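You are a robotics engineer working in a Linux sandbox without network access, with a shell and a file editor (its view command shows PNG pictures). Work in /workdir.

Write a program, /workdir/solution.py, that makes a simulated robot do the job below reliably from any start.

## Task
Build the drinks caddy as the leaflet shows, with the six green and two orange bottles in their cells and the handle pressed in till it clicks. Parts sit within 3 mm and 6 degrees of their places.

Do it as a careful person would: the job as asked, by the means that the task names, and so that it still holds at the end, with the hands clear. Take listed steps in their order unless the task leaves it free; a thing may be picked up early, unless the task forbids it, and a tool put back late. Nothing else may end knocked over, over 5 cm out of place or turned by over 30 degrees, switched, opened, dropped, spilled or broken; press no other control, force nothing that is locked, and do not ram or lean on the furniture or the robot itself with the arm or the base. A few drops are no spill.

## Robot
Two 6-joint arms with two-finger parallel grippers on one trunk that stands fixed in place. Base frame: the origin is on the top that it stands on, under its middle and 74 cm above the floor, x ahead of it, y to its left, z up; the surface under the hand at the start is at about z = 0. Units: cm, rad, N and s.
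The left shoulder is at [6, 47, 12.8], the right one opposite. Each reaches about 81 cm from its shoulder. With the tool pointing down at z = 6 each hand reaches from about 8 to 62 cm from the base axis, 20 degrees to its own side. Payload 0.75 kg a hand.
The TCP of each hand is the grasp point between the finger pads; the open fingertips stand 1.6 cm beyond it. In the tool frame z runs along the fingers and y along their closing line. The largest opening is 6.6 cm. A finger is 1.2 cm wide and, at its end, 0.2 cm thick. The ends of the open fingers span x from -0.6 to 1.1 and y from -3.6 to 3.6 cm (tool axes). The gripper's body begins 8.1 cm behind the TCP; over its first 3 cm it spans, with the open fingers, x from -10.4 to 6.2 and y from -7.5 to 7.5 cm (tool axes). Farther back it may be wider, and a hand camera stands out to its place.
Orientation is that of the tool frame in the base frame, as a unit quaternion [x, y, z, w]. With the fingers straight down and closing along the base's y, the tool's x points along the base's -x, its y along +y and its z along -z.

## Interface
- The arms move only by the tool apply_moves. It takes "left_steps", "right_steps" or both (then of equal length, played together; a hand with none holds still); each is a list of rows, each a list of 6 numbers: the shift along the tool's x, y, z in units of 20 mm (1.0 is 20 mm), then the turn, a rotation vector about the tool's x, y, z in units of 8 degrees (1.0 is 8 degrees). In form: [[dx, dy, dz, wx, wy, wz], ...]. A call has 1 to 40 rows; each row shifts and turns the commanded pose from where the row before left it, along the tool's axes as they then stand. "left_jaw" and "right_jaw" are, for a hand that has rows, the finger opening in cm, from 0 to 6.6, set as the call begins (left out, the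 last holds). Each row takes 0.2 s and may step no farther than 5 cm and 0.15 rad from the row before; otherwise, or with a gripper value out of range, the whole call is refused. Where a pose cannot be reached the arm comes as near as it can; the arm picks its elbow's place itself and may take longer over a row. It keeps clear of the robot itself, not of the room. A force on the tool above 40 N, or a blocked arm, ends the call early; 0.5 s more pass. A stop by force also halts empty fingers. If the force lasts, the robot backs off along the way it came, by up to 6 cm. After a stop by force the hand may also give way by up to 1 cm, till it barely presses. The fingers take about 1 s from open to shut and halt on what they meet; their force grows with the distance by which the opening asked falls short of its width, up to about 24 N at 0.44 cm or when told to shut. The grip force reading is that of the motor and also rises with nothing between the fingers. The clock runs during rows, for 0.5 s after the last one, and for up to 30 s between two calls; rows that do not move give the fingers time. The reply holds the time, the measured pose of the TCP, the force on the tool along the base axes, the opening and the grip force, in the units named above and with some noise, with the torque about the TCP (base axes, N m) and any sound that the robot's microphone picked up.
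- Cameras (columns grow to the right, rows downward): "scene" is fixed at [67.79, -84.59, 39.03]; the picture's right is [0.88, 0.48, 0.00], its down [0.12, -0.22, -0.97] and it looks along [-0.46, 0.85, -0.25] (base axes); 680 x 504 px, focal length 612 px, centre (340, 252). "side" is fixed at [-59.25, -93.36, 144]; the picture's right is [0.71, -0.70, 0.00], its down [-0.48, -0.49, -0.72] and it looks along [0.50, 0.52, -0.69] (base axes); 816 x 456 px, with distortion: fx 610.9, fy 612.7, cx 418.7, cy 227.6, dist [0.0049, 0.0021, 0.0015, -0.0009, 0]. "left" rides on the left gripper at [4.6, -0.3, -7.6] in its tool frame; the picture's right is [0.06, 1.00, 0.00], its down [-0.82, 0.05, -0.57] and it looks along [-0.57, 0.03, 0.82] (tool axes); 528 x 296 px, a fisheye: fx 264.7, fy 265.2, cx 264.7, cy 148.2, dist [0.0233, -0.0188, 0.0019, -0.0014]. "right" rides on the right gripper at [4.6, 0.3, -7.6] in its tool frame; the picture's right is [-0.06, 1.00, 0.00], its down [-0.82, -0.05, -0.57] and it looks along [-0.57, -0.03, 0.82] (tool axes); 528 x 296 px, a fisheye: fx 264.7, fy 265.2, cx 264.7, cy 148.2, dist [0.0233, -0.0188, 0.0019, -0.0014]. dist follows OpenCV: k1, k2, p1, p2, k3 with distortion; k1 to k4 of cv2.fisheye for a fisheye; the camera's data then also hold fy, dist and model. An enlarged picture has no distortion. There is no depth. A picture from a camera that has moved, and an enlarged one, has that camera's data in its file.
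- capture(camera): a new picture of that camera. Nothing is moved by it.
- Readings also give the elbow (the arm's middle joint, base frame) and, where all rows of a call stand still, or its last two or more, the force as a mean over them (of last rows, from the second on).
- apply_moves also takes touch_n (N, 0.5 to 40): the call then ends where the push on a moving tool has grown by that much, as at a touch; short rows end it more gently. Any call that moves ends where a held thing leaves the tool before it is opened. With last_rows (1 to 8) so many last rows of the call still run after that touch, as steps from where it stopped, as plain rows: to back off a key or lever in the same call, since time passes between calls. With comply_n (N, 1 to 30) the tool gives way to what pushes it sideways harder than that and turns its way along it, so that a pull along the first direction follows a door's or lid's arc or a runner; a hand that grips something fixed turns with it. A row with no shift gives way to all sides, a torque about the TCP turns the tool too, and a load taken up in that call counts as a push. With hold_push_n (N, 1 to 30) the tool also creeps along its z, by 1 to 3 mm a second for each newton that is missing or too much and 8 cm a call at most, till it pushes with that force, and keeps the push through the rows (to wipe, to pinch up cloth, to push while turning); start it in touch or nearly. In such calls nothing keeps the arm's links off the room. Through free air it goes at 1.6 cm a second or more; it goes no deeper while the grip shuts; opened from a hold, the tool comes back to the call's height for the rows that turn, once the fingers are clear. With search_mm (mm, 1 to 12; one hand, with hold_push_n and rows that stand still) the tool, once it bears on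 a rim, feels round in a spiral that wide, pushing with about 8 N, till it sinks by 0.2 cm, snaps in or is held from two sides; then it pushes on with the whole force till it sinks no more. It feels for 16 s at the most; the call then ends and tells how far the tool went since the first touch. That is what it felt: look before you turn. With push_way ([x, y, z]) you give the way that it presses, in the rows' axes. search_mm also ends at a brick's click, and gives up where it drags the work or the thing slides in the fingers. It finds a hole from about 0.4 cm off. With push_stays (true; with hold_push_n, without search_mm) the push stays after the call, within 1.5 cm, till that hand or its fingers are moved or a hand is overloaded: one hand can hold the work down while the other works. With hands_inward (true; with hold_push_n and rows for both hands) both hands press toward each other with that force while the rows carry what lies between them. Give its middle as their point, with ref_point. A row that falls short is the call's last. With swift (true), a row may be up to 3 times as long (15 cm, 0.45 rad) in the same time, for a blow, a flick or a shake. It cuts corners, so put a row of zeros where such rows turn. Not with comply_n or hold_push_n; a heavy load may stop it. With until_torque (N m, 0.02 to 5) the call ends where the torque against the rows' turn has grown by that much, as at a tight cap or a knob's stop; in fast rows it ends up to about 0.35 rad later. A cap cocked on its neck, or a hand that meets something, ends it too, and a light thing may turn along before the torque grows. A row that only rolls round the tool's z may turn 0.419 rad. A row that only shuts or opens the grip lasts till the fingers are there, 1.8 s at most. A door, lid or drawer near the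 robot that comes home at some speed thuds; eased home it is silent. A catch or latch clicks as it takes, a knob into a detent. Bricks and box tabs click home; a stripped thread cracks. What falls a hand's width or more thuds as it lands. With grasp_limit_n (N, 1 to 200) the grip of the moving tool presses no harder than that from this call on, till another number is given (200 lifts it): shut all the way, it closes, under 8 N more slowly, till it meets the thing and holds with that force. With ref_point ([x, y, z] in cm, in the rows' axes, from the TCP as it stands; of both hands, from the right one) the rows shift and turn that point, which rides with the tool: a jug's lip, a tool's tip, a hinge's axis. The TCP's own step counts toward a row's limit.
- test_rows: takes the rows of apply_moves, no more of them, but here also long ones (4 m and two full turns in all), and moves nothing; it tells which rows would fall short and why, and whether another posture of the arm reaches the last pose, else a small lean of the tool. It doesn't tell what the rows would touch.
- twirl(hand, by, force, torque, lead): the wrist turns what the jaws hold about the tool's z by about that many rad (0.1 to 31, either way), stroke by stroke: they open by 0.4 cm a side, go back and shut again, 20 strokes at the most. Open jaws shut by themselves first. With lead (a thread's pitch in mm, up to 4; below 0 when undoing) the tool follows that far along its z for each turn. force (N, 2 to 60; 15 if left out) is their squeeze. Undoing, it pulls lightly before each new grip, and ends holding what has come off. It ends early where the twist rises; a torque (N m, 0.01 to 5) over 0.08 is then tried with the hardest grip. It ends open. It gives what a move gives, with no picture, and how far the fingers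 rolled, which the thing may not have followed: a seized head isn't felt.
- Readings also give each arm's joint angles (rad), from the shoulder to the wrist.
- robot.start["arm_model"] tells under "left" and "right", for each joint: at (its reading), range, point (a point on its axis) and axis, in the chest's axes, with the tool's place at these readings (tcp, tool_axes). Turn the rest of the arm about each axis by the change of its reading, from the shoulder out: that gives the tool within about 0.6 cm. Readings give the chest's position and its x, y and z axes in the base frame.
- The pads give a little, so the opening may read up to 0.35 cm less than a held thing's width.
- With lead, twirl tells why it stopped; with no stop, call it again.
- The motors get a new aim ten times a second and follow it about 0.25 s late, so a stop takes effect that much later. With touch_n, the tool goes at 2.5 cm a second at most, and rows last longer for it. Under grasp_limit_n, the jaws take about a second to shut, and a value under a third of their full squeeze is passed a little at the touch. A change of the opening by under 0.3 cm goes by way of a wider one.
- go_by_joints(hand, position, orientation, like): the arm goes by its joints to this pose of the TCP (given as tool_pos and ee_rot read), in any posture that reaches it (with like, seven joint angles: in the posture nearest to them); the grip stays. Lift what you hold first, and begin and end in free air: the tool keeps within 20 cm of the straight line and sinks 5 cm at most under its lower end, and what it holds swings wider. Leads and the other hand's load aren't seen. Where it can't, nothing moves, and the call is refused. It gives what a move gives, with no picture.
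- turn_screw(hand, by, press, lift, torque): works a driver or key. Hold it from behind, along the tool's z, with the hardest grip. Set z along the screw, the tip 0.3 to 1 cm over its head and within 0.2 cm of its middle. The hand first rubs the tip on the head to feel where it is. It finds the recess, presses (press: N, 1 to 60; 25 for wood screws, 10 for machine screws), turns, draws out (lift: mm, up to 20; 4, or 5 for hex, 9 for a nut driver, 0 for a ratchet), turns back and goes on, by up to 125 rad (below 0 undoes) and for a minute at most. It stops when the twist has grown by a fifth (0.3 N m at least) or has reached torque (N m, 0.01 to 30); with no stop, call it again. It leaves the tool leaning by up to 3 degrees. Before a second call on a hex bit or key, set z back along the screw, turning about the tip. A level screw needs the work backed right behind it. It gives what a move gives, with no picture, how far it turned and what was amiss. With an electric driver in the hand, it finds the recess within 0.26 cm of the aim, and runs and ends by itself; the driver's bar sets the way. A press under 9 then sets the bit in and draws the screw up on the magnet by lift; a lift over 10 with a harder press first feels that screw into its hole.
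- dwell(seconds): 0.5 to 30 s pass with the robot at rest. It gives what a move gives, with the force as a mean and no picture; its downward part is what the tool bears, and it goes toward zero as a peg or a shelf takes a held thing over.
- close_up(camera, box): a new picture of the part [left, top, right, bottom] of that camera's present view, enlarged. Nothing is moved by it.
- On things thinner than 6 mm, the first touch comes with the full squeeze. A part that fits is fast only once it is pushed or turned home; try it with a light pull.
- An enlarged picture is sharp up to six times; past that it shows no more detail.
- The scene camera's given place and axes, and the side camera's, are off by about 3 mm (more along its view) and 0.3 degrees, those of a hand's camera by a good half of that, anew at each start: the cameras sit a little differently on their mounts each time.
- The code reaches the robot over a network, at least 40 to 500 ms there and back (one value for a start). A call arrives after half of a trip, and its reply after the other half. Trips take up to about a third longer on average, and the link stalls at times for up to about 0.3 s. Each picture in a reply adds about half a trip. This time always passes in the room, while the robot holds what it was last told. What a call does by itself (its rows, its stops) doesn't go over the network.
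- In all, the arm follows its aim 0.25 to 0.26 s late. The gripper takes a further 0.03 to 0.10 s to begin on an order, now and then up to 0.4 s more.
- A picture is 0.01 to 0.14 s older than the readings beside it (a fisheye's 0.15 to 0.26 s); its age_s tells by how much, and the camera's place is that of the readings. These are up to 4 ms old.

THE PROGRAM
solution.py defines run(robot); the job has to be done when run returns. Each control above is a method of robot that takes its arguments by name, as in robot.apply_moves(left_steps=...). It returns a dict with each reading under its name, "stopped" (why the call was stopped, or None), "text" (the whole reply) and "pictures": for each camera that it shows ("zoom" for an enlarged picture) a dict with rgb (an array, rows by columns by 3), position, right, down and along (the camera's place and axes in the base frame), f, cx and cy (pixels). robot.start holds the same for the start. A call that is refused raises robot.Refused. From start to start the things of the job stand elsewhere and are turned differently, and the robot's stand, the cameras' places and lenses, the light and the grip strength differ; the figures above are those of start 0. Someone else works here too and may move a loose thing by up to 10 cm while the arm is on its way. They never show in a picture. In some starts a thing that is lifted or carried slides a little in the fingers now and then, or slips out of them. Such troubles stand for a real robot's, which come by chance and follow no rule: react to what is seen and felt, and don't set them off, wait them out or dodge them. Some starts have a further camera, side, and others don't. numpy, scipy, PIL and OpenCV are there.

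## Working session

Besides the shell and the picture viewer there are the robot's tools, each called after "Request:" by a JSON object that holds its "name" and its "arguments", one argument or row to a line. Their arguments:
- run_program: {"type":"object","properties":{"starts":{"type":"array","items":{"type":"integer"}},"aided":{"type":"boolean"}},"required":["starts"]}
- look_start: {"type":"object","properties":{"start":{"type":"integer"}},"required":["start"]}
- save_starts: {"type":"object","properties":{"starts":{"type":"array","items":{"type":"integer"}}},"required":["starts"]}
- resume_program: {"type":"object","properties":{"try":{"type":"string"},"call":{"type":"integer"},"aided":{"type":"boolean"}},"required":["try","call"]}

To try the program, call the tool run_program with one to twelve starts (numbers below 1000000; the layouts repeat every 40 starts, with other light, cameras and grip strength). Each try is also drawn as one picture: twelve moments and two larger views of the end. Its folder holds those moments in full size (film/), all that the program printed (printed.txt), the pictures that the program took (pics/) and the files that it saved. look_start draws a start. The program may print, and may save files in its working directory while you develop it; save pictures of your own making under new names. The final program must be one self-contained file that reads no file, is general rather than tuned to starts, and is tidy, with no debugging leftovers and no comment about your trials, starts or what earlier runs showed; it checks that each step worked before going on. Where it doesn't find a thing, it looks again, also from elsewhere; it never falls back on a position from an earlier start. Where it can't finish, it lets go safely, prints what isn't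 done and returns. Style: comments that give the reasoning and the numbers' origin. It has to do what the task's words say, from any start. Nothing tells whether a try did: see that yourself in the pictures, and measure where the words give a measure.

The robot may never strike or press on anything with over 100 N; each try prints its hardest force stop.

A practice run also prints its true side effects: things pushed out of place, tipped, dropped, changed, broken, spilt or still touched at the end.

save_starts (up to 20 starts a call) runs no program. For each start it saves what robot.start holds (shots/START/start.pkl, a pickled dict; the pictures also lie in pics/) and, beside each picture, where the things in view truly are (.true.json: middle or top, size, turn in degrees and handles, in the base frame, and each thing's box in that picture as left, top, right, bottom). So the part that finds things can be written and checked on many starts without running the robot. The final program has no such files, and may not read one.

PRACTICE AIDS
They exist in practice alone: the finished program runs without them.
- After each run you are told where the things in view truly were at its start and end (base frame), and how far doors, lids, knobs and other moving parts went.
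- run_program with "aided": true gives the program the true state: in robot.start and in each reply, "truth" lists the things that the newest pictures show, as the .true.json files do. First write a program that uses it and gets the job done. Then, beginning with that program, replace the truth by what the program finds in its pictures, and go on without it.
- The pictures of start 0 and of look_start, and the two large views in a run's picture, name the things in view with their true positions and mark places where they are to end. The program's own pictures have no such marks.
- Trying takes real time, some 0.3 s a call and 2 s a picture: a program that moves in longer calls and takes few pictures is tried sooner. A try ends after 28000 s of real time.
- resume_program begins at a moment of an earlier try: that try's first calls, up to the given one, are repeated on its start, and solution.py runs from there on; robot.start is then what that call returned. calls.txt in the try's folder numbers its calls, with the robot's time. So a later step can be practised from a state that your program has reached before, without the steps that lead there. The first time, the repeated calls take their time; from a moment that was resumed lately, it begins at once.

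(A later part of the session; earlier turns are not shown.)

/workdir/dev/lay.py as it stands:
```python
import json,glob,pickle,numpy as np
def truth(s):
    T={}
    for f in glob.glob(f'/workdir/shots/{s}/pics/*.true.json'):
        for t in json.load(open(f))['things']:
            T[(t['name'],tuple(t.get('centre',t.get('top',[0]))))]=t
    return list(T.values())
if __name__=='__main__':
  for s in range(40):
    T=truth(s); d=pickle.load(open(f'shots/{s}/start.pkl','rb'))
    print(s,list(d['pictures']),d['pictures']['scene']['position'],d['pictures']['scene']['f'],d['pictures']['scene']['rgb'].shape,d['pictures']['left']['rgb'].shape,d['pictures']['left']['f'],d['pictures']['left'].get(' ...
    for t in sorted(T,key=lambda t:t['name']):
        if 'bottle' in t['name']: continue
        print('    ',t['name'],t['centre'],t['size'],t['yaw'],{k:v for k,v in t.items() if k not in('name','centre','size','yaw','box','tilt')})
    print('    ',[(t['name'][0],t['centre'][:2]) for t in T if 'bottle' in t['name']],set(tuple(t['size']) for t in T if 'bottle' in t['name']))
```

View /workdir/runs/025_start292/film.png

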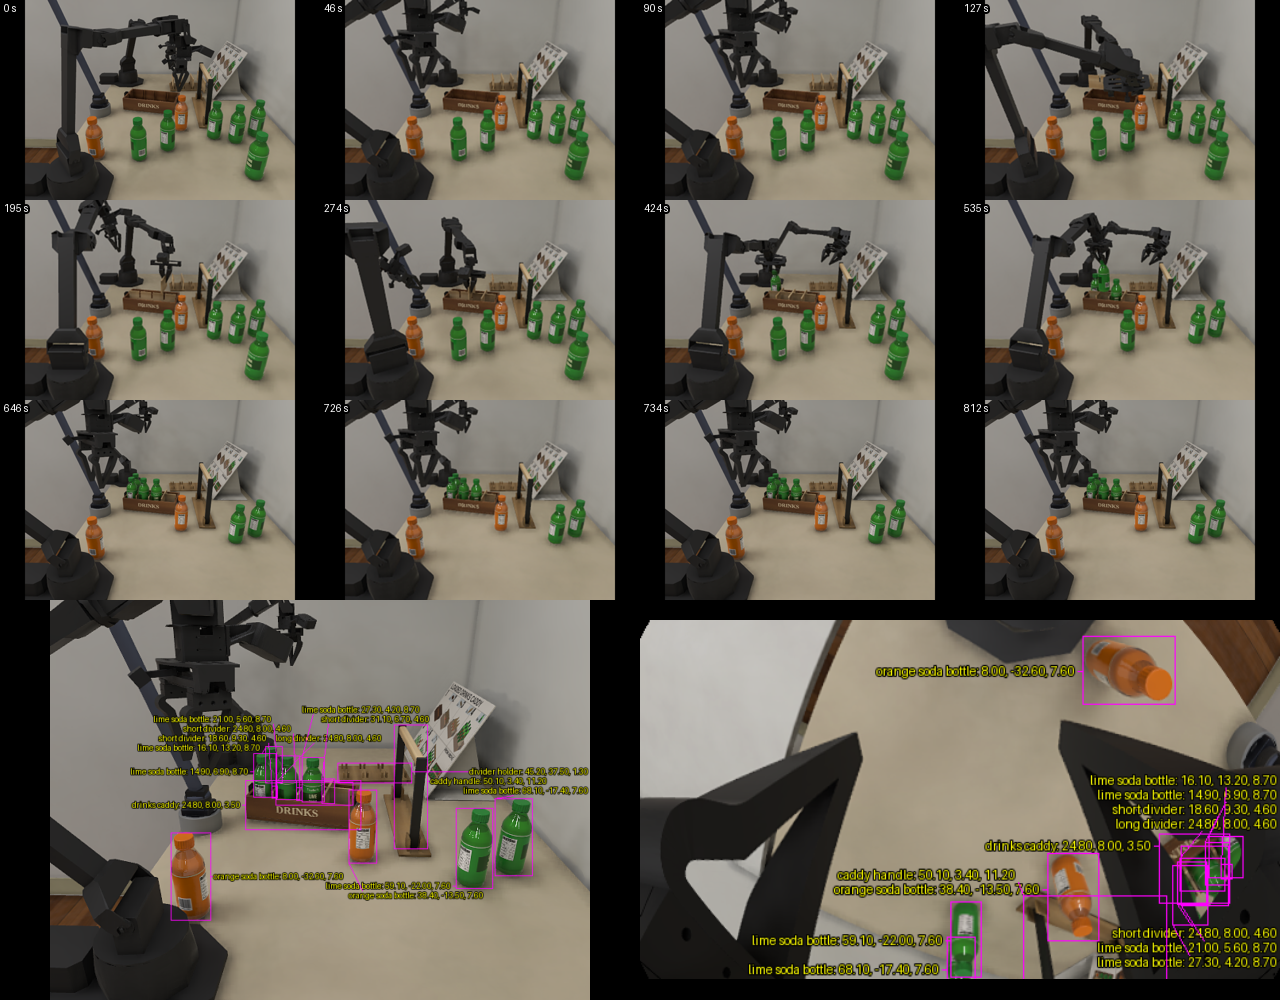

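```bash
cd /workdir && md5sum solution.py && wc -l src/* && cat src/i_plan.py
```

```text
ce95425f2606bb1142a4e8b882532f80  solution.py
   105 src/a_geom.py
   247 src/b_shapes.py
   249 src/c_view.py
    86 src/d_arm.py
   120 src/e_estimate.py
   199 src/f_motion.py
   249 src/g_world.py
   284 src/h_search.py
   345 src/i_plan.py
   493 src/j_build.py
  2377 total


# --------------------------------------------------------------------------
# Planning: ways through the clutter, grips, and posts to watch from
# --------------------------------------------------------------------------

LEVERS = np.array([45, 40, 35, 22, 22, 14])     # about how far a radian of each joint moves the hand, cm
NO_BALLS = np.zeros((0, 4))
HOVER = 2.8                                     # height over a seat's mouth at which a part is lined up
EASY = 8.0                                      # a move that costs less is made without seeking a detour
OVERHEAD = FLOOR + BOTTLE_HEIGHT + 1.7          # a level that clears every bottle


def effort(first, second):
    """The length of the way between two postures, about in cm."""
    return norm((second - first) * LEVERS, axis=-1)


def postures_near(arm, angles, count, spread, rng):
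    """Postures above and around a given one; an upright load stays upright in them."""
    tool = arm.tool.parent.pose @ arm.kinematics.chain(angles + arm.tool.offsets)[0]
    inward = unit((arm.kinematics.shoulder - tool[:3, 3]) * (1, 1, 0))
    size, up, back, stray = rng.random((4, count, 1))
    # The first ones lie straight up, or up and toward the shoulder, where there is more reach.
    size[:16], stray[:16] = 1, 0
    up[:16, 0], back[:16, 0] = np.array(list(itertools.product((0.15, 0.35, 0.6, 0.85), (0, 0.45, 0.7, 1)))).T
    shift = spread * size * (up * Z + 0.7 * back ** 2 * inward + 0.5 * stray * rng.normal(size=(count, 3)))
    near = arm.solve(pose(tool[:3, 3] + shift, turn(size * stray * rng.normal(size=(count, 1)) * Z) @ tool[:3, :3]))
    if not arm.held or arm.held.lying:
        near[::3] = (angles + spread * size * (0.5 * stray * rng.normal(size=(count, 6)) - np.eye(6)[1]) / LEVERS)[::3]
    return np.vstack([angles, near[arm.reaches(near)]])


def route(world, arm, goal):
    """Postures that lead to the goal by a short way with room to spare; None if there is no way."""
    ends, rng = np.array([arm.tool.angles, goal]), np.random.default_rng(0)
    others, load, opening = arm.other.balls()[0], arm.load(), max(arm.width, arm.opening)
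    end_room = world.gaps(arm.balls(ends, opening, load), others, [arm.held]).min(1)
    if end_room[1] < -0.2:
        return None
    # Things may have been moved, so high ways are safer, above all while one is missing.
    level, caution = (28, 1.0) if world.missing() else (OVERHEAD, 0.1)

    def cost(first, second):
        length = effort(first, second)
        path = np.linspace(first, second, 2 + int(length / 1.5))
        balls = arm.balls(path, opening, load)
        gaps = world.gaps(balls, others, [arm.held]).min(1)
        # Only next to an end may the way be as tight as that end is.
        if (gaps < np.minimum(0.8, (end_room - 0.25 + 0.05 * effort(path[:, None], ends)).min(1))).any():
            return np.inf
        lowest = (balls[..., 2] - balls[..., 3])[:, :-len(LINK_RADII)].min(1)
        strain = 2 * np.maximum(3.5 - gaps, 0) ** 2 + caution * np.maximum(level - lowest, 0)
        if arm.held and not arm.held.lying:
            tilt = np.arccos(np.clip((arm.kinematics.chain(path)[0] @ arm.hold.local @ arm.held.local)[:, 2, 2], -1, 1))
            if tilt.max() > max(arm.held.handling.tilt, tilt[0] + 0.1):
                return np.inf
            strain += 10 * tilt ** 2
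        return length * (1 + strain.mean())

    for count, spread in ((50, 25), (160, 40)):
        outs, ins = (postures_near(arm, end, count, spread, rng) for end in ends)
        legs = np.add.outer([cost(ends[0], via) for via in outs], [cost(via, goal) for via in ins])
        legs[1:] += 4                   # each stop on the way costs a little
        legs[:, 1:] += 4
        bounds = legs + effort(outs[:, None], ins)
        best, vias = np.inf, None
        # Raised vias are likelier to see each other, so they are tried sooner.
        heights = np.add.outer(*(arm.kinematics.chain(side)[0][:, 2, 3] for side in (outs, ins)))
        for index in np.r_[0, np.argsort(bounds, None)[:count], np.argsort(bounds - 3 * heights, None)[:2 * count]]:
            a, b = np.unravel_index(index, bounds.shape)
            if bounds[a, b] < best:
                total = legs[a, b] + cost(outs[a], ins[b])
                if total < best:
                    best, vias = total, [outs[a]] * bool(a) + [ins[b]] * bool(b) + [goal]
        if vias:
            note('  route', arm.side, len(vias), best, effort(*ends), end_room, min(world.gaps(arm.balls(np.linspace(a, b, 30), opening, load), others, [arm.held]).min() for a, b in zip([ends[0]] + vias, vias)))  #DEV
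            return vias
    return None


class Handling:
    """How a kind of part is held: its grips, its width between the pads, the opening to come with, its mass in kg."""

    def __init__(self, grips, width, opening, mass, sway_rows=36, tilt=np.pi, graze=0.0):
        self.grips, self.costs = map(np.array, zip(*grips))
        self.width, self.opening, self.mass = width, opening, mass
        self.sway_rows = sway_rows      # how long it feels for a seat's mouth
        self.tilt = tilt                # how far it may tip on its way
        self.graze = graze              # how much of their clearance the fingers give up


def grip_at(place, lean, cost, swing=(0, 0, 0), point=(0, 0, 0)):
    """A tool pose in a part, with a point of the tool at a place, and its cost.

    The fingers come from above and close along y. They lean by some degrees in their own plane, and are then swung.
    """
    return pose(place, turn(swing) @ turn((180 - lean) * DEG * Y)) @ inverse(pose(point)), cost + (lean / 30) ** 2


def slot_handling(teeth, level, mass):
    """A divider that lies flat is too wide for the fingers, so their tips pinch a tooth of it, through its slots.

    They lean toward its top edge, so as to stand it up, and the lower corner of their tips reaches its far face.
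    """
    grips = [grip_at((x, side * PLATE_THICKNESS / 2, level), side * lean, 0.2 * abs(70 - lean), 90 * DEG * Z, corner)
             for x in teeth for side, corner in zip((1, -1), TIP_CORNERS) for lean in range(35, 126, 5)]
    return Handling(grips, width=PITCH - SLOT, opening=6.1, mass=mass, graze=0.55)


# Each part has two handlings: one for when it stands, and one for when it has fallen over.
# A plate pivots easily between the pads, and less so the deeper it is held. The short
# dividers are held beside their middle, where the long one will cross.
LONG_HANDLINGS = (
    Handling([grip_at((x, 0, z), lean, 0.3 * abs(x) + 0.5 * (z - 3.2))
              for x in (0, -3.2, 3.2, -9.6, 9.6) for z in (3.2, 5.5) for lean in range(-50, 51, 10)],
             width=PLATE_THICKNESS, opening=2.8, mass=0.06),
    slot_handling(PITCH * np.arange(-1.5, 2), 0.75 * PLATE_HEIGHT, mass=0.06))
SHORT_HANDLINGS = (
    Handling([grip_at((x, 0, z), lean, abs(x) - 3 + z - 4.8)
              for x in (-3, 3, -3.8, 3.8) for z in (4.8, 5.6, 6.4) for lean in range(-60, 61, 10)],
             width=PLATE_THICKNESS, opening=2.2, mass=0.03),
    slot_handling(PITCH * np.arange(-0.5, 1), 0.25 * PLATE_HEIGHT, mass=0.03))
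# A bottle hangs by its cap, which leaves room for the fingers among full cells. The more they lean, the lower
# they can hold it without meeting its shoulder. Tipped far, it would swing round between the pads.
# A fallen one is held by its body, near its centre of weight.
BOTTLE_HANDLINGS = (
    Handling([grip_at((0, 0, BOTTLE_HEIGHT - 0.6 - 0.4 * np.sin(lean * DEG) ** 2), lean, 0.5 * (lean < 0))
              for lean in range(-20, 81, 10)],
             width=2 * CAP_RADIUS, opening=5.6, mass=0.3, sway_rows=12, tilt=25 * DEG),
    Handling([grip_at((0, 0, z), lean, abs(z - 6.5))
              for z in (4.5, 6.5, 8.5) for lean in (*range(-120, -39, 10), *range(40, 121, 10))],
             width=2 * BOTTLE_RADIUS, opening=OPEN, mass=0.3))
# The handle is held near the middle of its bar, from above or, for more reach, from the side.
# When it lies, the fingers' tips go no farther than the bar's far face.
HANDLE_HANDLINGS = (
    Handling([grip_at((x, 0, BAR_LEVEL), lean, abs(side) + (x / 2.5) ** 2, side * 90 * DEG * X)
              for x in (0, -2, 2, -4, 4, -6, 6) for side in (0, -1, 1) for lean in range(-70, 71, 10)],
             width=1.8, opening=5.0, mass=0.12),
    Handling([grip_at((x, 0.85, BAR_LEVEL), lean, (x / 2.5) ** 2, 90 * DEG * X, TIP_CORNERS[lean > 0])
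              for x in (0, -3, 3, -6, 6) for lean in range(-60, 61, 10)],
             width=1.8, opening=4.0, mass=0.12, graze=0.55))


def grip_costs(world, arm, part, seat, but=()):
    """How awkward each grip is on a part in a seat, and lifted out of it.

    Gives the costs and, for each, the best of the turns that leave the part looking the same.
    """
    handling, frame, rise = part.handling, seat.pose, seat.depth + HOVER
    turns = flat_pose(0, 0, np.arange(0, 2 * np.pi - 0.01, part.shape.period))
    tools = ((frame @ turns)[:, None] @ handling.grips).reshape(-1, 4, 4)
    angles = np.array([arm.solve(station) for station in (tools, tools @ BACK_OFF, shifted(tools, rise * Z))])
    able = arm.reaches(angles, 0.04).all(0) & (np.ptp(angles, axis=0).max(1) < 1.0)
    costs = np.full(len(tools), np.inf)
    if able.any():
        angles = angles[:, able]
        balls = arm.balls(angles.reshape(-1, 6), handling.opening).reshape(3, able.sum(), -1, 4)
        balls[..., :2 * len(FINGER_BALLS), 3] -= handling.graze
        gaps = world.gaps(balls, NO_BALLS, [part, *but]).min(0)
        own = part.shape.distance(apply(inverse(frame), balls[0, ..., :3])) - balls[0, ..., 3]
        body = gaps[:, 2 * len(FINGER_BALLS):].min(1)
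        raised = [arm.reaches(arm.solve(shifted(tools[able], (level - frame[2, 3]) * Z)))
                  for level in (13, OVERHEAD, 24)]
        # Good grips have room round the hand, can be lifted high, and leave the joints far from their limits.
        strain = (np.maximum(3 - body, 0) ** 2 + 4 * np.maximum(1 - gaps.min(1), 0) + 0.7 * (3 - np.sum(raised, axis=0))
                  + 10 * np.maximum(0.35 - arm.kinematics.slack(angles).min(0), 0)
                  + 0.3 * np.abs(angles[0, :, 3]) + 0.15 * np.abs(angles[0, :, 5]))
        costs[able] = np.where((np.minimum(gaps, own).min(1) > 0.2) & (body > 0.5), strain, np.inf)
    costs = costs.reshape(len(turns), -1)
    return costs.min(0), turns[costs.argmin(0)]


def pointing(bearing, lean):
    """Tool axes with the camera facing along a bearing and the fingers leaning that way from straight down."""
    return turn_about(Z, bearing) @ turn_about(Y, np.pi - lean)


def lookouts(world, arm, groups, busy, but):
    """Postures from which a hand's camera sees each group of points, best first.

    busy holds the other arm's balls at each station of its work, first where it is to be watched.
    """
    camera, target = world.cameras[arm.side], np.mean([points.mean(0) for points in groups], axis=0)
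    toward = target - arm.kinematics.shoulder
    aside, slope, distance = np.array(list(itertools.product(
        np.arange(-75, 76, 15) * DEG, np.arange(20, 66, 15) * DEG, (32, 40, 50, 62)))).T
    # The view is widest 21 degrees off the fingers' axis, level with their tips.
    axes = pointing(np.arctan2(toward[1], toward[0]) + aside, (90 - 21) * DEG - slope)
    sight = axes @ turn(-21 * DEG * Y)[:, 2]
    angles = arm.solve(pose(target - distance[:, None] * sight - axes @ camera.local[:3, 3], axes))
    angles = np.vstack([arm.tool.angles, angles[arm.reaches(angles, 0.05)]])
    balls = arm.balls(angles, OPEN)
    tools = arm.tool.parent.pose @ arm.kinematics.chain(angles + arm.tool.offsets)[0]
    free = (world.gaps(balls, np.vstack(busy) + (0, 0, 0, 3)).min(1) > 3) & (tools[:, 2, 3] > OVERHEAD)
    scores = []
    for posture, eye, own in zip(angles[free], tools[free] @ camera.local, balls[free]):
        shares = [(camera.lens.shows(camera.lens.project(apply(inverse(eye), points)))
                   & ~world.hidden(eye[:3, 3], points, np.vstack([own, busy[0], FIXED_BALLS]), but)).mean()
                  for points in groups]
        scores.append(np.prod(shares) ** (1 / len(groups)) - 0.008 * norm(eye[:3, 3] - target)
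                      - 0.01 * np.sqrt(effort(posture, arm.tool.angles)))
    note('  lookouts', len(scores), max(scores, default=-9.0))  #DEV
    return angles[free][np.argsort(scores)[::-1]]


class Move:
    """The best way for one arm to bring a part to a seat, from the grips' costs at both ends."""

    def __init__(self, arm, part, seat, taking, leaving, aside=None):
        self.arm, self.part, self.seat, self.handling = arm, part, seat, part.handling
        self.way = arm, part.handling, bool(aside)
        costs = part.handling.costs + part.shunned[self.way] + taking[0] + leaving[0]
        self.aside = aside              # a move by which the other arm holds something out of the way meanwhile
        self.origin, self.resumed = part.seat or present_seat(part), False
        self.choice, self.cost = costs.argmin(), costs.min() + (aside.cost + 3 if aside else 0)
        self.grip = part.handling.grips[self.choice]
        self.taking_turn, self.leaving_turn = taking[1][self.choice], leaving[1][self.choice]
        self.aim = np.zeros(3)          # how far beside the seat the part is aimed, to make up for a miss

    def shun(self, cost, within):
        """Makes this grip dearer from now on, and those whose direction is within an angle of it."""
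        alike = self.handling.grips[:, :3, 2] @ self.grip[:3, 2] > np.cos(within) + 1e-6
        alike[self.choice] = True
        self.part.shunned[self.way] += cost * alike

    def grip_pose(self):
        """The tool's pose for taking the part."""
        return self.part.pose @ self.taking_turn @ self.grip

    def over_seat(self, height):
        """The part's pose at a height over its seat, or at each of many."""
        return shifted(self.seat.pose @ self.leaving_turn, self.aim + np.multiply.outer(height, Z))

    def height(self):
        """How high the part now is over its seat."""
        return self.part.pose[2, 3] - self.seat.pose[2, 3]

    def busy(self):
        """The balls of the arm and the part at stations along the move, first hovering over the seat."""
        over = self.over_seat(np.array([self.seat.depth + HOVER, 0, OVERHEAD])) @ self.grip
        stations = self.arm.solve(np.array([*over, self.grip_pose(), self.grip_pose() @ BACK_OFF]))
        stations = np.vstack([stations, np.linspace(stations[2], stations[4], 6)[1:-1], self.arm.tool.angles])
        return self.arm.balls(stations, self.handling.width, moved_balls(inverse(self.grip), self.part.shape.balls))


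def present_seat(part):
    """Just where a part now is. A fallen one may touch its neighbours, so it has to rise past the caddy's rim."""
    return Seat(part.parent, part.local, part.seat.depth if part.seat else RIM * bool(part.near_seats))


def takings(world, part):
    """The costs of each arm's grips on a part. It counts as lying if it has tipped too far for the usual ones."""
    tilt = np.arccos(min(part.pose[2, 2], 1))
    for most_tilt in (min(part.handlings[0].tilt, 70 * DEG), 20 * DEG):
        part.lying = tilt > most_tilt
        taking = {(arm, part): grip_costs(world, arm, part, present_seat(part)) for arm in world.arms}
        if any(np.isfinite(costs).any() for costs, _ in taking.values()):
            break
    return taking


def free_spots(world, shape, count, flat=False):
    """Yields seats on the table, roomy and in reach of both arms, in which a shape stands or lies flat."""
    spots = TABLE_GRID[14:56:2, 40:104:2].reshape(-1, 3)
    frames = flat_pose(0, 0, np.arange(0, 2 * np.pi if flat else shape.period, 30 * DEG))
    if flat:
        frames = frames @ pose(shape.half[1] * Z, turn(90 * DEG * X)) @ pose(-shape.middle)
    balls = np.array([moved_balls(frame, shape.balls) for frame in frames])
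    room = world.gaps(np.pad(spots, ((0, 0), (0, 1)))[:, None] + balls[:, None], NO_BALLS, floor=False).min(2)
    stretch = np.max([norm(spots - arm.kinematics.shoulder * (1, 1, 0), axis=1) for arm in world.arms], axis=0)
    merit = np.where(room > 2, 2 * room - stretch, -np.inf)
    for _ in range(count):
        if np.isfinite(merit.max()):
            turning, spot = np.unravel_index(merit.argmax(), merit.shape)
            merit[turning, norm(spots - spots[spot], axis=1) < 7] = -np.inf
            yield Seat(None, shifted(frames[turning], spots[spot]), 0.0)


def by_cost(move):
    return move.cost


def relays(world, taking, leaving):
    """Moves that set a bottle down on the way, to be gripped anew; each costs as much as both legs."""
    handle, (_, bottle) = world.handle, next(iter(taking))
    starts = [(arm, part, costs, None) for (arm, part), costs in taking.items()]
    for arm, part in taking if handle.parent is world.stand else ():
        # A bottle far behind the handle can be reached only while the other hand holds the handle up.
        holding = grip_costs(world, arm.other, handle, present_seat(handle))
        starts.append((arm, part, grip_costs(world, arm, part, present_seat(part), [handle]),
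                       Move(arm.other, handle, handle.seat, holding, holding)))
    for spot in free_spots(world, bottle.shape, 8):
        there = {arm: grip_costs(world, arm, bottle, spot) for arm in world.arms}
        move = min((Move(arm, part, spot, costs, there[arm], aside) for arm, part, costs, aside in starts), key=by_cost)
        move.cost += 2 + min((bottle.handling.costs + there[arm][0] + costs).min()
                             for (arm, _), (costs, _) in leaving.items())
        yield move


def swaps(world, taking, leaving, seated):
    """Moves that pass a seated divider on, as it can't stand alone, and leave its slot to a loose one."""
    for part in seated:
        there = {arm: grip_costs(world, arm, part, present_seat(part)) for arm in world.arms}
        move = min((Move(arm, part, seat, there[arm], costs) for (arm, seat), costs in leaving.items()), key=by_cost)
        move.cost += 2 + min(Move(arm, loose, part.seat, costs, there[arm]).cost
                             for (arm, loose), costs in taking.items())
        yield move


def rightings(world, taking, free, flat):
    """Moves that stand a lying part up, or that only lay it flat where there is more room to grip it."""
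    for (arm, part), costs in taking.items():
        if part.lying and np.isfinite(costs[0]).any():
            # The handle is too tall to be left standing on the table.
            seats = free if part is world.handle and not flat else free_spots(world, part.shape, 48, flat)
            moves = (Move(arm, part, seat, costs, grip_costs(world, arm, part, seat))
                     for seat in (part.home, *seats) if seat)
            yield from (move for move in moves if np.isfinite(move.cost))


def choose_move(world, loose, free, seated):
    """The next move toward having the loose parts in the free seats."""
    taking = {key: costs for part in loose for key, costs in takings(world, part).items()}
    moves = list(rightings(world, taking, free, flat=False)) or list(rightings(world, taking, free, flat=True))
    if moves:
        return min(moves, key=by_cost)
    if all(part.lying for part in loose):
        raise Trouble("no arm can stand the %s up" % loose[0].name)
    loose = [part for part in loose if not part.lying]
    taking = {(arm, part): taking[arm, part] for arm in world.arms for part in loose}
    leaving = {(arm, seat): grip_costs(world, arm, loose[0], seat) for arm in world.arms for seat in free}
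    moves = [[min((Move(arm, part, seat, taking[arm, part], leaving[arm, seat]) for arm in world.arms), key=by_cost)
              for seat in free] for part in loose]
    costs = np.array([[move.cost for move in row] for row in moves])
    note('costs', costs.min(1), costs.min(0))  #DEV
    easy = [moves[a][b] for a, b in zip(*linear_sum_assignment(np.minimum(costs, EASY))) if costs[a, b] < EASY]
    if easy:
        # The seat farthest from its arm comes first, before nearer parts stand in the way.
        return max(easy, key=lambda move: norm(move.seat.pose[:3, 3] - move.arm.kinematics.shoulder))
    detours = relays(world, taking, leaving) if loose[0] in world.bottles else swaps(world, taking, leaving, seated)
    move = min(itertools.chain(*moves, detours), key=by_cost)
    if np.isinf(move.cost):
        raise Trouble("no arm can bring the %s to its place" % loose[0].name)
    return move
```

```bash
cd /workdir && cat dev/plansim.py && cat dev/ps.sh && ls
```

```text
"""Runs the planning on an ideal robot with true places (no vision, no physics)."""
from common import *
from lay import truth
import common
class Refused(Exception): pass
class Ideal:
    Refused=Refused
    def __init__(s,n):
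        s.start=pickle.load(open(f'shots/{n}/start.pkl','rb'));s.rows=0
def put_truth(w,T,s=0.1):
    g=lambda n:sorted([t for t in T if n in t['name']],key=lambda t:t['centre'][0])
    for n,things in(('drinks',[w.caddy]),('divider holder',[w.rack]),('caddy handle',[w.stand]),('lime',w.greens),('orange',w.oranges)):
        for t,th in zip(g(n),things): th.put(flat_pose(*t['centre'][:2],t['yaw']*DEG),standing(s,.01))
    if not w.rack.placed:
        c=np.mean([t['centre'][:2] for t in g('long')+g('short')],0);w.rack.put(flat_pose(*c,g('long')[0]['yaw']*DEG),standing(s,.01))
    if norm(w.long.pose[:2,3]-g('long')[0]['centre'][:2])>3: w.rack.local=w.rack.local@flat_pose(0,0,np.pi)
def put_leaflet(w):
    P=np.vstack([x.points() for x in [w.long,w.rack]]);S=w.stand.points()
    y=max(38,P[:,1].max()-12);w.leaflet.put(flat_pose(max(66,P[:,0].max()+12,S[S[:,1]>y-23][:,0].max(initial=0)+11),y,0),standing(0,0))
def send(self,commands):
    self.robot.rows+=len(commands)+3;self.command=commands[-1]
def play(self,path,free=True):
    T=self.kinematics.chain(np.vstack([self.tool.angles,path]))[0];st=np.array([twist_of(x) for x in inverse(T[:-1])@T[1:]])
    assert norm(st[:,:3],axis=1).max()<4.3 and norm(st[:,3:],axis=1).max()<.125
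    if B.true and not B.me.world.known(): B.low=min(B.low,B.true.gaps(self.balls(path),self.other.balls()[0]).min())
    self.send(list(path));self.tool.read(path[-1]);self.width=self.opening or self.width;self.clicked=True
def jaws(self,o): self.opening=o;self.width=o or B.me.under_way[-1].part.handling.width;self.robot.rows+=9
def anchor(self): self.anchored=True
def patch():
    Arm.send=send;Arm.play=play;Arm.set_jaws=jaws;Arm.anchor=anchor;Arm.guarded=lambda *a:False
    common.refine=common.track=lambda *a,**k:1.;common.confirm=lambda *a,**k:None
    def fm(w,v):
        if not w.known(): put_truth(w,B.me.T);put_leaflet(w)
    common.find_missing=fm;World.shoot=lambda *a,**k:None
class B(Builder):
    true=None
    def survey(s,posts):
        for arm,post in itertools.product(s.world.arms,posts):
            if not arm.held: s.raise_to(arm,post)
        return []
    def take(s,m):
        s.out.append('%s%s%d:%.0f'%(m.part.name[0] if m.seat.holder else '>',m.arm.side[0].upper(),round(np.degrees(np.arcsin(m.grip[0,2]))),m.cost));super().take(m)
if __name__=='__main__':
  patch()
  for n in map(int,[a for a in sys.argv[1:] if a!='-v']):
    N=[];common.note=print if '-v' in sys.argv else lambda *a:N.append(a)
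    r=Ideal(n);b=B.me=B(r);b.T=truth(n);b.out=[];t=time.time();B.true=World(r);put_truth(B.true,b.T);put_leaflet(B.true);B.low=9
    b.build()
    print(n,b.undone() or 'ok',' '.join(b.out),'| %ds cpu %ds'%(r.rows*.2,time.time()-t),'surv %.1f gap %.1f'%(B.low,min([a[-1] for a in N if a[0]=='  route']+[9])),'look %.2f'%min([a[-1] for a in N if a[0]=='  lookouts']+[9]),flush=True)
# ps.sh: plans all layouts; prints only the failures
cd /workdir; export OMP_NUM_THREADS=1; seq 0 39 | xargs -P2 -n5 python3 dev/plansim.py > /tmp/plans 2>&1; grep -v "^[0-9]* ok " /tmp/plans | uniq | cut -c1-160 | head -12; grep -c "^[0-9]* ok " /tmp/plans
dev
pics
runs
shots
solution.py
src
start0
view
```

```bash
cd /workdir && cat src/j_build.py
```

```text
# --------------------------------------------------------------------------
# The job
# --------------------------------------------------------------------------

# Where a hand looks round from, above everything on the table: distance from its shoulder, and the
# bearings of the arm and of the camera toward the middle. Each round looks from other places.
SURVEY_HEIGHT = 34
ROUNDS = (((38, 55, 30), (27, 80, 75), (24, 40, 30), (11, 0, 80), (11, 0, 35), (11, 0, -5)),
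          ((24, 10, 15), (36, 15, 70), (37, 45, 110), (36, 70, 20), (22, 75, -15), (13, 30, 55)))
PARKED = (11, 0, 35)
LIFT = 2.2                      # how far a part is lifted clear of its seat before it is carried off
CONTACT = 7.0                   # N upward; in free air, friction alone reads up to about 3
SEATED = 0.35                   # a part that is no higher than this over its seat is let go
CENTRED = 0.2                   # the task's 0.3, less three times what a look can be off by
BARRED = 50.0                   # added to the cost of a grip that the robot would refuse, so that it comes last
SETBACKS = 7                    # how many things may go wrong in a row before the job is given up


def raised_posture(arm, reach, waist, bearing):
    inward = -np.sign(arm.kinematics.shoulder[1]) * DEG
    place = turn(inward * waist * Z) @ (reach, 0, SURVEY_HEIGHT - arm.kinematics.shoulder[2])
    return arm.kinematics.solve(pose(place, pointing(inward * bearing, 0.0)))


def seat_miss(part):
    """From where a seated part's middle should be to where it is."""
    return apply(part.pose, part.shape.middle) - apply(part.seat.pose, part.shape.middle)


def sits_well(part):
    """Whether a part is within the task's 3 mm and 6 degrees of its seat."""
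    return norm(seat_miss(part)) < 0.3 and part.local[2, 2] > np.cos(6 * DEG)


class Builder:
    """Does the job move by move, and gets over setbacks."""

    def __init__(self, robot):
        self.world = World(robot)
        self.steps = []
        self.setbacks, self.fewest_undone = 0, np.inf   # setbacks count from the last progress
        self.under_way = []                             # the moves that have been begun, the latest last
        self.visits = collections.Counter()             # how often each part has been set down

    # ---- looking

    def survey(self, posts):
        """Views from the fixed cameras, and from each free hand at each of the posts."""
        world, shots = self.world, []

        def capture(camera):
            picture = world.robot.capture(camera=camera.name)["pictures"][camera.name]
            camera.learn_tint(picture)
            shots.append((picture, camera, [arm.tool.angles for arm in world.arms]))

        for arm in world.arms:
            for post in () if arm.held else posts:
                with contextlib.suppress(Trouble):
                    self.raise_to(arm, post)
                    capture(world.cameras[arm.side])
            self.park()
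        for camera in world.fixed_cameras if posts else world.cameras.values():
            capture(camera)
        return [View(*shot) for shot in shots]

    def look_round(self, views):
        """Adds to some views till it is sure where everything is: a glance, then looks from more and more places."""
        world = self.world
        glance = self.setbacks % 3 > 0                  # not at first, nor while things keep going wrong
        for posts in ((),) * glance + ROUNDS:
            views = views + self.survey(posts)
            confirm(world, views, world.free_standing())
            find_missing(world, views)
            if self.steps:
                find_fallen(world, views, anywhere=bool(posts))
            self.record('survey')  #DEV
            if not world.missing():
                return

    def record(self, what):  #DEV
        keep('state', what, [(t.name, t.known, t.pose) for t in self.world.things], {n: c.pose for n, c in self.world.cameras.items()}, self.world.robot_balls())  #DEV

    def views_of(self, points, fixed=True):
        """Enlarged views of some points, by the hands' cameras and perhaps the fixed ones."""
        views = [self.world.shoot(camera, points) for camera in self.world.cameras.values() if fixed or camera.arm]
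        return [view for view in views if view]

    def check_scene(self, move):
        """Just before a grip: is the part still there, and everything else?"""
        world, part = self.world, move.part
        views = [world.shoot(camera, part.points() if camera.arm is move.arm else None)
                 for camera in world.cameras.values() if camera.arm is not move.arm.other]
        views = [view for view in views if view]
        # A thing that is hard to see from here must not hold up the job over and over.
        insist(world, views, world.free_standing() if self.setbacks < 2 else [part.parent or part])
        if part.parent:
            track(world, views, part, part, (evenly(0.03, 0.003), evenly(0.6, 0.06)))
        self.record('before ' + part.name)  #DEV

    def check_part(self, move, nudge, fixed=True):
        """Measures the part, held or let go, against its seat's holder, which may have been nudged so far."""
        world, part, holders = self.world, move.part, [move.seat.holder] * bool(move.seat.holder)
        views = self.views_of(np.vstack([part.points()] + [holder.points()[::6] for holder in holders]), fixed)
        insist(world, views, holders, nudge)
        if move.arm.held:
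            seen = track(world, views, part, move.arm.hold, (gripped(0.05, 0.01), gripped(0.6, 0.1), gripped(1.5, 0.3)))
        else:
            seen = track(world, views, part, part, (standing(0.15, 0.003), evenly(0.8, 0.08)))
        self.record(('load ' if move.arm.held else 'after ') + part.name)  #DEV
        note('  miss', self.miss(move), 'hold', twist_of(move.arm.hold.local) / evenly(1, DEG))  #DEV
        return seen

    def miss(self, move):  #DEV
        return twist_of(inverse(move.over_seat(0)) @ move.part.pose) / evenly(1, DEG)  #DEV

    # ---- getting about

    def travel(self, arm, goal):
        """Takes an arm to a posture, round whatever is in the way."""
        if not arm.reaches(goal, -0.6 * JOINT_SLACK):
            raise Trouble("the %s arm can't reach that far" % arm.side)
        if not arm.anchored:
            arm.anchor()
        length = effort(arm.tool.angles, goal)
        if length > 0.3:
            vias = route(self.world, arm, goal)
            if not vias:
                raise Trouble("there is no free way for the %s arm" % arm.side)
            arm.follow(vias, BRISK if length > 15 else CAREFUL)

    def travel_to_any(self, arm, goals):
        """Takes an arm to the first of some postures that it can get to."""
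        for goal in goals[:-1]:
            with contextlib.suppress(Trouble):
                self.travel(arm, goal)
                return
        self.travel(arm, goals[-1])

    def raise_to(self, arm, post):
        arm.opening = OPEN
        self.travel(arm, raised_posture(arm, *post))

    def park(self):
        """Draws back the free hands, the higher one first."""
        for arm in sorted(self.world.arms, key=lambda arm: -arm.tool.pose[2, 3]):
            with contextlib.suppress(Trouble):
                if not arm.held and effort(arm.tool.angles, raised_posture(arm, *PARKED)) > 3:
                    self.raise_to(arm, PARKED)

    def watch(self, move):
        """Posts the other hand where its camera will see the part over its seat."""
        world, watcher, holder = self.world, move.arm.other, move.seat.holder or self.world.caddy
        groups = [apply(move.over_seat(move.seat.depth + HOVER), move.part.shape.balls[:, :3]), holder.points()[::6]]
        watcher.opening = OPEN
        self.travel_to_any(watcher, [*lookouts(world, watcher, groups, move.busy(), [move.part, holder])[:4],
                                     raised_posture(watcher, *PARKED)])

    def make_way(self, move):
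        """Takes the other hand, with what it holds, well clear of a move."""
        world, arm = self.world, move.arm.other
        postures = postures_near(arm, arm.tool.angles, 300, 40, np.random.default_rng(0))
        swept = np.vstack(move.busy()) + (0, 0, 0, 3)
        room = world.gaps(arm.balls(postures, load=arm.load()), swept, [arm.held]).min(1)
        self.travel_to_any(arm, postures[np.argsort(effort(postures, arm.tool.angles) - 20 * room)[:4]])

    # ---- one move

    def take(self, move):
        """Goes to the part, looks again from close by, grips it and lifts it clear."""
        arm, part = move.arm, move.part
        arm.opening = part.handling.opening
        self.under_way.append(move)
        for _ in range(3):
            self.travel(arm, arm.solve(move.grip_pose() @ BACK_OFF))
            self.check_scene(move)
            if norm((move.grip_pose() @ BACK_OFF - arm.tool.pose)[:3, 3]) < 1.2:
                break
        arm.settle(move.grip_pose() @ BACK_OFF, 0.35, tries=2)
        self.grip(move)
        arm.glide(shifted(arm.tool.pose, (move.origin.depth + LIFT) * Z))

    def grip(self, move):
        """From just before the part: closes in, shuts the fingers and checks that they hold it."""
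        arm, part = move.arm, move.part
        arm.glide(move.grip_pose() @ pose(-2.8 * Z))
        arm.glide(move.grip_pose())
        arm.settle(move.grip_pose(), 0.15)
        # The pads centre the part along their closing line; the rest of the miss stays in the hold.
        slid = twist_of(inverse(arm.tool.pose) @ move.grip_pose()) * (1, 0, 1, 0, 1, 0)
        arm.set_jaws(0.0)
        note('grip', part.name, arm.width, slid, twist_of(inverse(arm.tool.pose) @ move.grip_pose()))  #DEV
        if not arm.grips(part):
            arm.set_jaws(part.handling.opening)
            arm.glide(arm.tool.pose @ BACK_OFF)
            part.lose([move.origin])
            raise Trouble("the fingers missed the " + part.name)
        arm.take_hold(part, move.grip, twist_pose(slid))

    def bring(self, move):
        """Carries the part to its seat, and stops for a look while it is still above what the holder holds."""
        arm, hover = move.arm, move.seat.depth + HOVER
        top = max([hover] + [2 * part.shape.half[2] + 1.7 for part in self.world.contents(move.seat.holder)])
        goals = arm.solve(arm.holding_at(move.over_seat(np.linspace(top, hover, 5))))
        room = self.world.gaps(arm.balls(goals), arm.other.balls()[0], [move.part]).min(1)
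        fit = arm.reaches(goals, 0.03) & (room > 1.5)
        self.travel(arm, goals[fit.argmax() if fit.any() else -1])

    def line_up(self, move, nudge):
        """Looks and moves till the part hovers over its seat."""
        for first in (True, False, False):
            if not self.check_part(move, nudge if first else 0.01, fixed=first) and first:
                raise Trouble("the %s doesn't show in the fingers" % move.part.name)
            hover = move.over_seat(move.seat.depth + HOVER)
            if np.abs(move.part.points() - apply(hover, move.part.shape.balls[:, :3])).max() < 1.0:
                break
            self.travel(move.arm, move.arm.solve(move.arm.holding_at(hover)))

    def lower(self, move, height, sway=False, free=False):
        """Lowers the held part to a height over its seat, and tells whether it got there unhindered."""
        arm = move.arm
        if sway:
            heights = np.linspace(move.height(), height, move.handling.sway_rows + 1)[1:]
            arm.play(arm.sway(arm.solve(arm.holding_at(move.over_seat(heights)))), free)
        else:
            arm.glide(arm.holding_at(move.over_seat(height)), SLOW, free)
        note('  lower', height, self.miss(move), arm.force)  #DEV
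        return move.height() - height < 1.0 and arm.force[2] < CONTACT

    def descend(self, move):
        """Lowers the part into its seat in short steps, till it is down or something holds it up."""
        part, depth = move.part, move.seat.depth
        for height in (depth + 2.0, depth + 1.1, depth + 0.4):
            self.lower(move, height, free=True)
        # The slots have less play than the arm has error, so the part sways till it is past every rim.
        mouth = np.arange(depth - 0.5, max(min(depth, RIM - FLOOR) - 1.7, 0.3), -0.8)
        if not all(self.lower(move, height, sway=True) for height in mouth):
            return
        if part not in self.world.bottles:
            # A long part that catches at one end pivots in the fingers, with too little force to be felt.
            self.check_part(move, 0.1, fixed=False)
            if part.pose[:3, 2] @ move.seat.pose[:3, 2] < np.cos(3 * DEG):
                return
        self.set_down(move)

    def set_down(self, move):
        """The last stretch, within the seat, till the floor bears the part."""
        arm = move.arm
        if not all(self.lower(move, height) for height in np.arange(0.4, move.height() - 0.4, 1.1)[::-1]):
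            return
        if move.part in self.world.bottles or not move.seat.holder:
            arm.settle(arm.holding_at(move.over_seat(0.35)), 0.12, tries=2)     # a cell has 2 mm of play each way
        for height in (0.0, -0.3, -0.6, -0.9):
            if not self.lower(move, height) or move.height() < 0.12:
                return

    def press_home(self, move):
        """Presses the handle in; its catches take at 5 to 15 N, and 10 N after the click make sure of both."""
        arm = move.arm
        with contextlib.suppress(Trouble):
            for depth in np.arange(0.5, 3.8, 0.4):
                if arm.force[2] > (10 if arm.clicked else 25):
                    break
                self.lower(move, -depth)
            self.lower(move, max(move.height(), 0.0))
        return arm.clicked

    def insert(self, move):
        """Brings the hovering part home, and tells whether it got there."""
        move.arm.clicked = False
        self.descend(move)
        if move.height() > SEATED:
            self.check_part(move, 0.1, fixed=False)     # it may be down all the same, having slid in the fingers
        if move.part is self.world.handle and move.seat.holder is self.world.caddy:
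            return (move.arm.clicked or move.height() < 2 * SEATED) and self.press_home(move)
        return move.height() < SEATED

    def deliver(self, move):
        """Sets the held part into its seat; if it jams, it is lifted out and lined up anew."""
        arm, part = move.arm, move.part
        self.bring(move)
        for attempt in range(3):
            self.line_up(move, 0.2 if attempt else 0.03)
            if self.insert(move):
                break
            note('JAM', part.name)  #DEV
            arm.glide(shifted(arm.tool.pose, (move.seat.depth + HOVER - move.height()) * Z))
        else:
            raise Trouble("the %s won't go in" % part.name)
        if move.seat is not move.origin:
            part.shunned.clear()
        self.visits[part, move.seat] += 1
        self.release(move)
        if part in self.world.bottles and move.seat.holder:
            self.centre(move)

    def release(self, move):
        """Lets go of the seated part, draws back, and looks how it sits."""
        arm = move.arm
        arm.set_jaws(move.part.handling.opening)
        arm.held = None
        move.part.put_in(move.seat, move.leaving_turn)
        arm.glide(arm.tool.pose @ BACK_OFF)
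        self.under_way.pop()
        self.check_part(move, 0.2)

    def centre(self, move):
        """A bottle in its cell's corner is over 3 mm off, so one far from the middle is raised and set down anew."""
        move.origin, move.taking_turn = move.seat, pose()
        for _ in range(4):
            miss = seat_miss(move.part)
            note('  centre', miss, norm(miss))  #DEV
            if norm(miss) < CENTRED:
                break
            move.aim[:2] -= miss[:2] / 3                # about a third of a miss would recur; the rest is chance
            self.under_way.append(move)
            self.grip(move)
            move.arm.glide(move.arm.holding_at(move.over_seat(1.5)), SLOW, free=False)
            self.set_down(move)
            self.release(move)

    # ---- when something has gone wrong

    def withdraw(self, move):
        """Frees a hand from where it got stuck: with its load straight up, without it back along the fingers."""
        arm = move.arm
        if arm.held and not arm.grips(arm.held):
            arm.held.lose([move.origin, move.seat])
            arm.held = None
        if arm.held:
            arm.glide(shifted(arm.tool.pose, max(0.5, FLOOR + PLATE_HEIGHT + 1 - arm.held.points()[:, 2].min()) * Z))
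        else:
            arm.set_jaws(move.handling.opening)
            if self.world.gaps(arm.balls(), NO_BALLS).min() < 1.5:
                arm.glide(arm.tool.pose @ BACK_OFF)

    def recover(self):
        """Gets clear, looks round, and sets down the parts that are still held."""
        for move in self.under_way:
            with contextlib.suppress(Trouble):
                self.withdraw(move)
        self.under_way = [move for move in self.under_way if move.arm.held]
        views = [view for part in self.world.missing() for seat in part.near_seats
                 for view in self.views_of(apply(seat.pose, part.shape.balls[:, :3]))]
        self.park()
        self.look_round(views)
        while self.under_way:
            self.under_way[-1] = move = self.onward(self.under_way[-1])
            if not move.arm.other.held:
                self.watch(move)
            self.deliver(move)
        if self.world.missing():
            raise Trouble("the %s can't be found" % self.world.missing()[0].name)

    def onward(self, move):
        """How to go on with a part in hand: to its seat once more, and after that back to where it came from."""
        held = np.where(np.arange(len(move.handling.grips)) == move.choice, 0, np.inf)
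        for seat in (move.origin, move.seat) if move.resumed else (move.seat, move.origin):
            onward = Move(move.arm, move.part, seat, (held, [pose()] * len(held)),
                          grip_costs(self.world, move.arm, move.part, seat))
            onward.origin, onward.resumed = move.origin, True
            if np.isfinite(onward.cost) and (not seat.holder or seat.holder.known):
                return onward
        raise Trouble("there is nowhere to put the " + move.part.name)

    def let_go(self, arm):
        """The last resort: lowers the load till something bears it, and opens."""
        with contextlib.suppress(Trouble):
            for _ in range(int(arm.held.points()[:, 2].min()) + 1):
                if arm.force[2] < CONTACT:
                    arm.glide(shifted(arm.tool.pose, -Z), SLOW, free=False)
        arm.set_jaws(arm.held.handling.opening)
        arm.held.put(arm.held.pose, evenly(0, 0))
        arm.held = None
        arm.glide(arm.tool.pose @ BACK_OFF)

    # ---- the whole

    def plan_steps(self):
        """The leaflet's steps, each with its parts and their seats."""
        world, caddy = self.world, self.world.caddy
        # The orange bottles fill the pair of cells at one end. The ends are alike; the right one is nearer the bottles.
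        end = 1 if caddy.pose[1, 0] < 0 else -1
        cells = [Seat(caddy, pose((end * x * PITCH, y * PITCH, FLOOR)), PLATE_HEIGHT)
                 for x in (-1.5, -0.5, 0.5, 1.5) for y in (-0.5, 0.5)]
        crossings = [Seat(caddy, flat_pose(x, 0, np.pi / 2, FLOOR), RIM - FLOOR) for x in (-PITCH, 0, PITCH)]
        return [([world.long], [Seat(caddy, pose(FLOOR * Z), RIM - FLOOR)]),
                (world.shorts, crossings),
                (world.greens, cells[:6]),
                (world.oranges, cells[6:]),
                ([world.handle], [Seat(caddy, pose(SOCKET_FLOOR * Z), SOCKET_TOP - SOCKET_FLOOR)])]

    def next_move(self):
        """The next move of the first step that isn't done; None once all are."""
        for parts, seats in self.steps:
            seated = [part for part in parts if part.seat in seats]
            for part in seated:
                # The handle has clicked, so it is home and locked.
                if not sits_well(part) and part is not self.world.handle and self.visits[part, part.seat] < 3:
                    return choose_move(self.world, [part], [part.seat], [])
            if len(seated) < len(parts):
                free = [seat for seat in seats if all(part.seat is not seat for part in seated)]
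                return choose_move(self.world, [part for part in parts if part not in seated], free, seated)
        return None

    def allowed(self, move):
        """Near its own base, the robot keeps more distance than the hand needs, so it is asked about both ends."""
        arm = move.arm
        for tool in (move.grip_pose(), move.over_seat(0) @ move.grip):
            outward = (apply(tool, [0 * Z, -arm.kinematics.hand * Z]) - arm.kinematics.shoulder) * (1, 1, 0)
            if norm(outward, axis=1).min() < 23:
                if arm.opening != move.handling.opening:
                    arm.set_jaws(move.handling.opening)
                if arm.guarded(shifted(tool, -0.3 * unit(outward[0]))):
                    return False
        return True

    def has_way(self, move):
        """Whether the part, once lifted, can be carried to its seat; this is played through in the model alone."""
        world, arm, before = self.world, move.arm, self.world.estimator.snapshot()
        arm.tool.read(arm.solve(shifted(move.grip_pose(), (move.origin.depth + LIFT) * Z)))
        arm.other.tool.read(raised_posture(arm.other, *PARKED))
        arm.take_hold(move.part, move.grip)
        if move.aside:
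            move.aside.part.put(pose(), evenly(0, 0), arm.other.tool)
        way = route(world, arm, arm.solve(arm.holding_at(move.over_seat(move.seat.depth + HOVER))))
        world.estimator.restore(before)
        arm.held = None
        return bool(way)

    def carry_out(self, move):
        """Makes a move; what is in its way is lifted first and put back afterwards."""
        first = move.aside or move
        self.watch(first)
        self.take(first)
        if move.aside:
            self.park()
            self.make_way(move)
            self.take(move)
            self.deliver(move)
            self.watch(first)
        self.deliver(first)

    def work(self):
        """Makes moves till all steps are done; one that can't be made is planned anew with another grip."""
        self.steps, detours = self.steps or self.plan_steps(), 0
        for move in iter(self.next_move, None):
            note('MOVE', move.part.name, move.arm.side, move.cost, move.part.pose[:2, 3], move.seat.pose[:2, 3], move.grip[:3, 3], move.grip[:3, 2], bool(move.aside))  #DEV
            if move.cost < BARRED and not self.allowed(move):
                move.shun(BARRED, 0)
            elif move.cost < BARRED and not self.has_way(move):
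                move.shun(EASY, np.pi)
            else:
                self.carry_out(move)
                detours += 1
            if len(self.undone()) < self.fewest_undone:
                self.setbacks, detours, self.fewest_undone = 0, 0, len(self.undone())
            if detours > 5:
                raise Trouble("the %s gets no nearer to its place" % move.part.name)

    def build(self):
        """Works till the caddy is built or the setbacks are too many, and leaves the hands empty and clear."""
        while self.setbacks < SETBACKS:
            try:
                self.recover()
                self.work()
                break
            except (Trouble, self.world.robot.Refused) as trouble:
                print("Setback:", trouble)
                self.setbacks += 1
                note('TROUBLE', trouble)  #DEV
                if self.under_way:
                    # Another time, the part is gripped from another direction.
                    self.under_way[-1].shun(1.5 * self.setbacks, 15 * DEG)
        for arm in self.world.arms:
            with contextlib.suppress(Trouble):
                if arm.held:
                    self.let_go(arm)
        self.park()

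    def undone(self):
        """The names of the parts that aren't in their places."""
        seats = [seat for _, step_seats in self.steps for seat in step_seats]
        return [thing.name for thing in self.world.things
                if thing.handlings and not (thing.seat in seats and sits_well(thing))]


def run(robot):
    builder = Builder(robot)
    builder.build()
    undone = builder.undone()
    print("Not in place: " + ", ".join(undone) if undone else "The caddy is built.")
```

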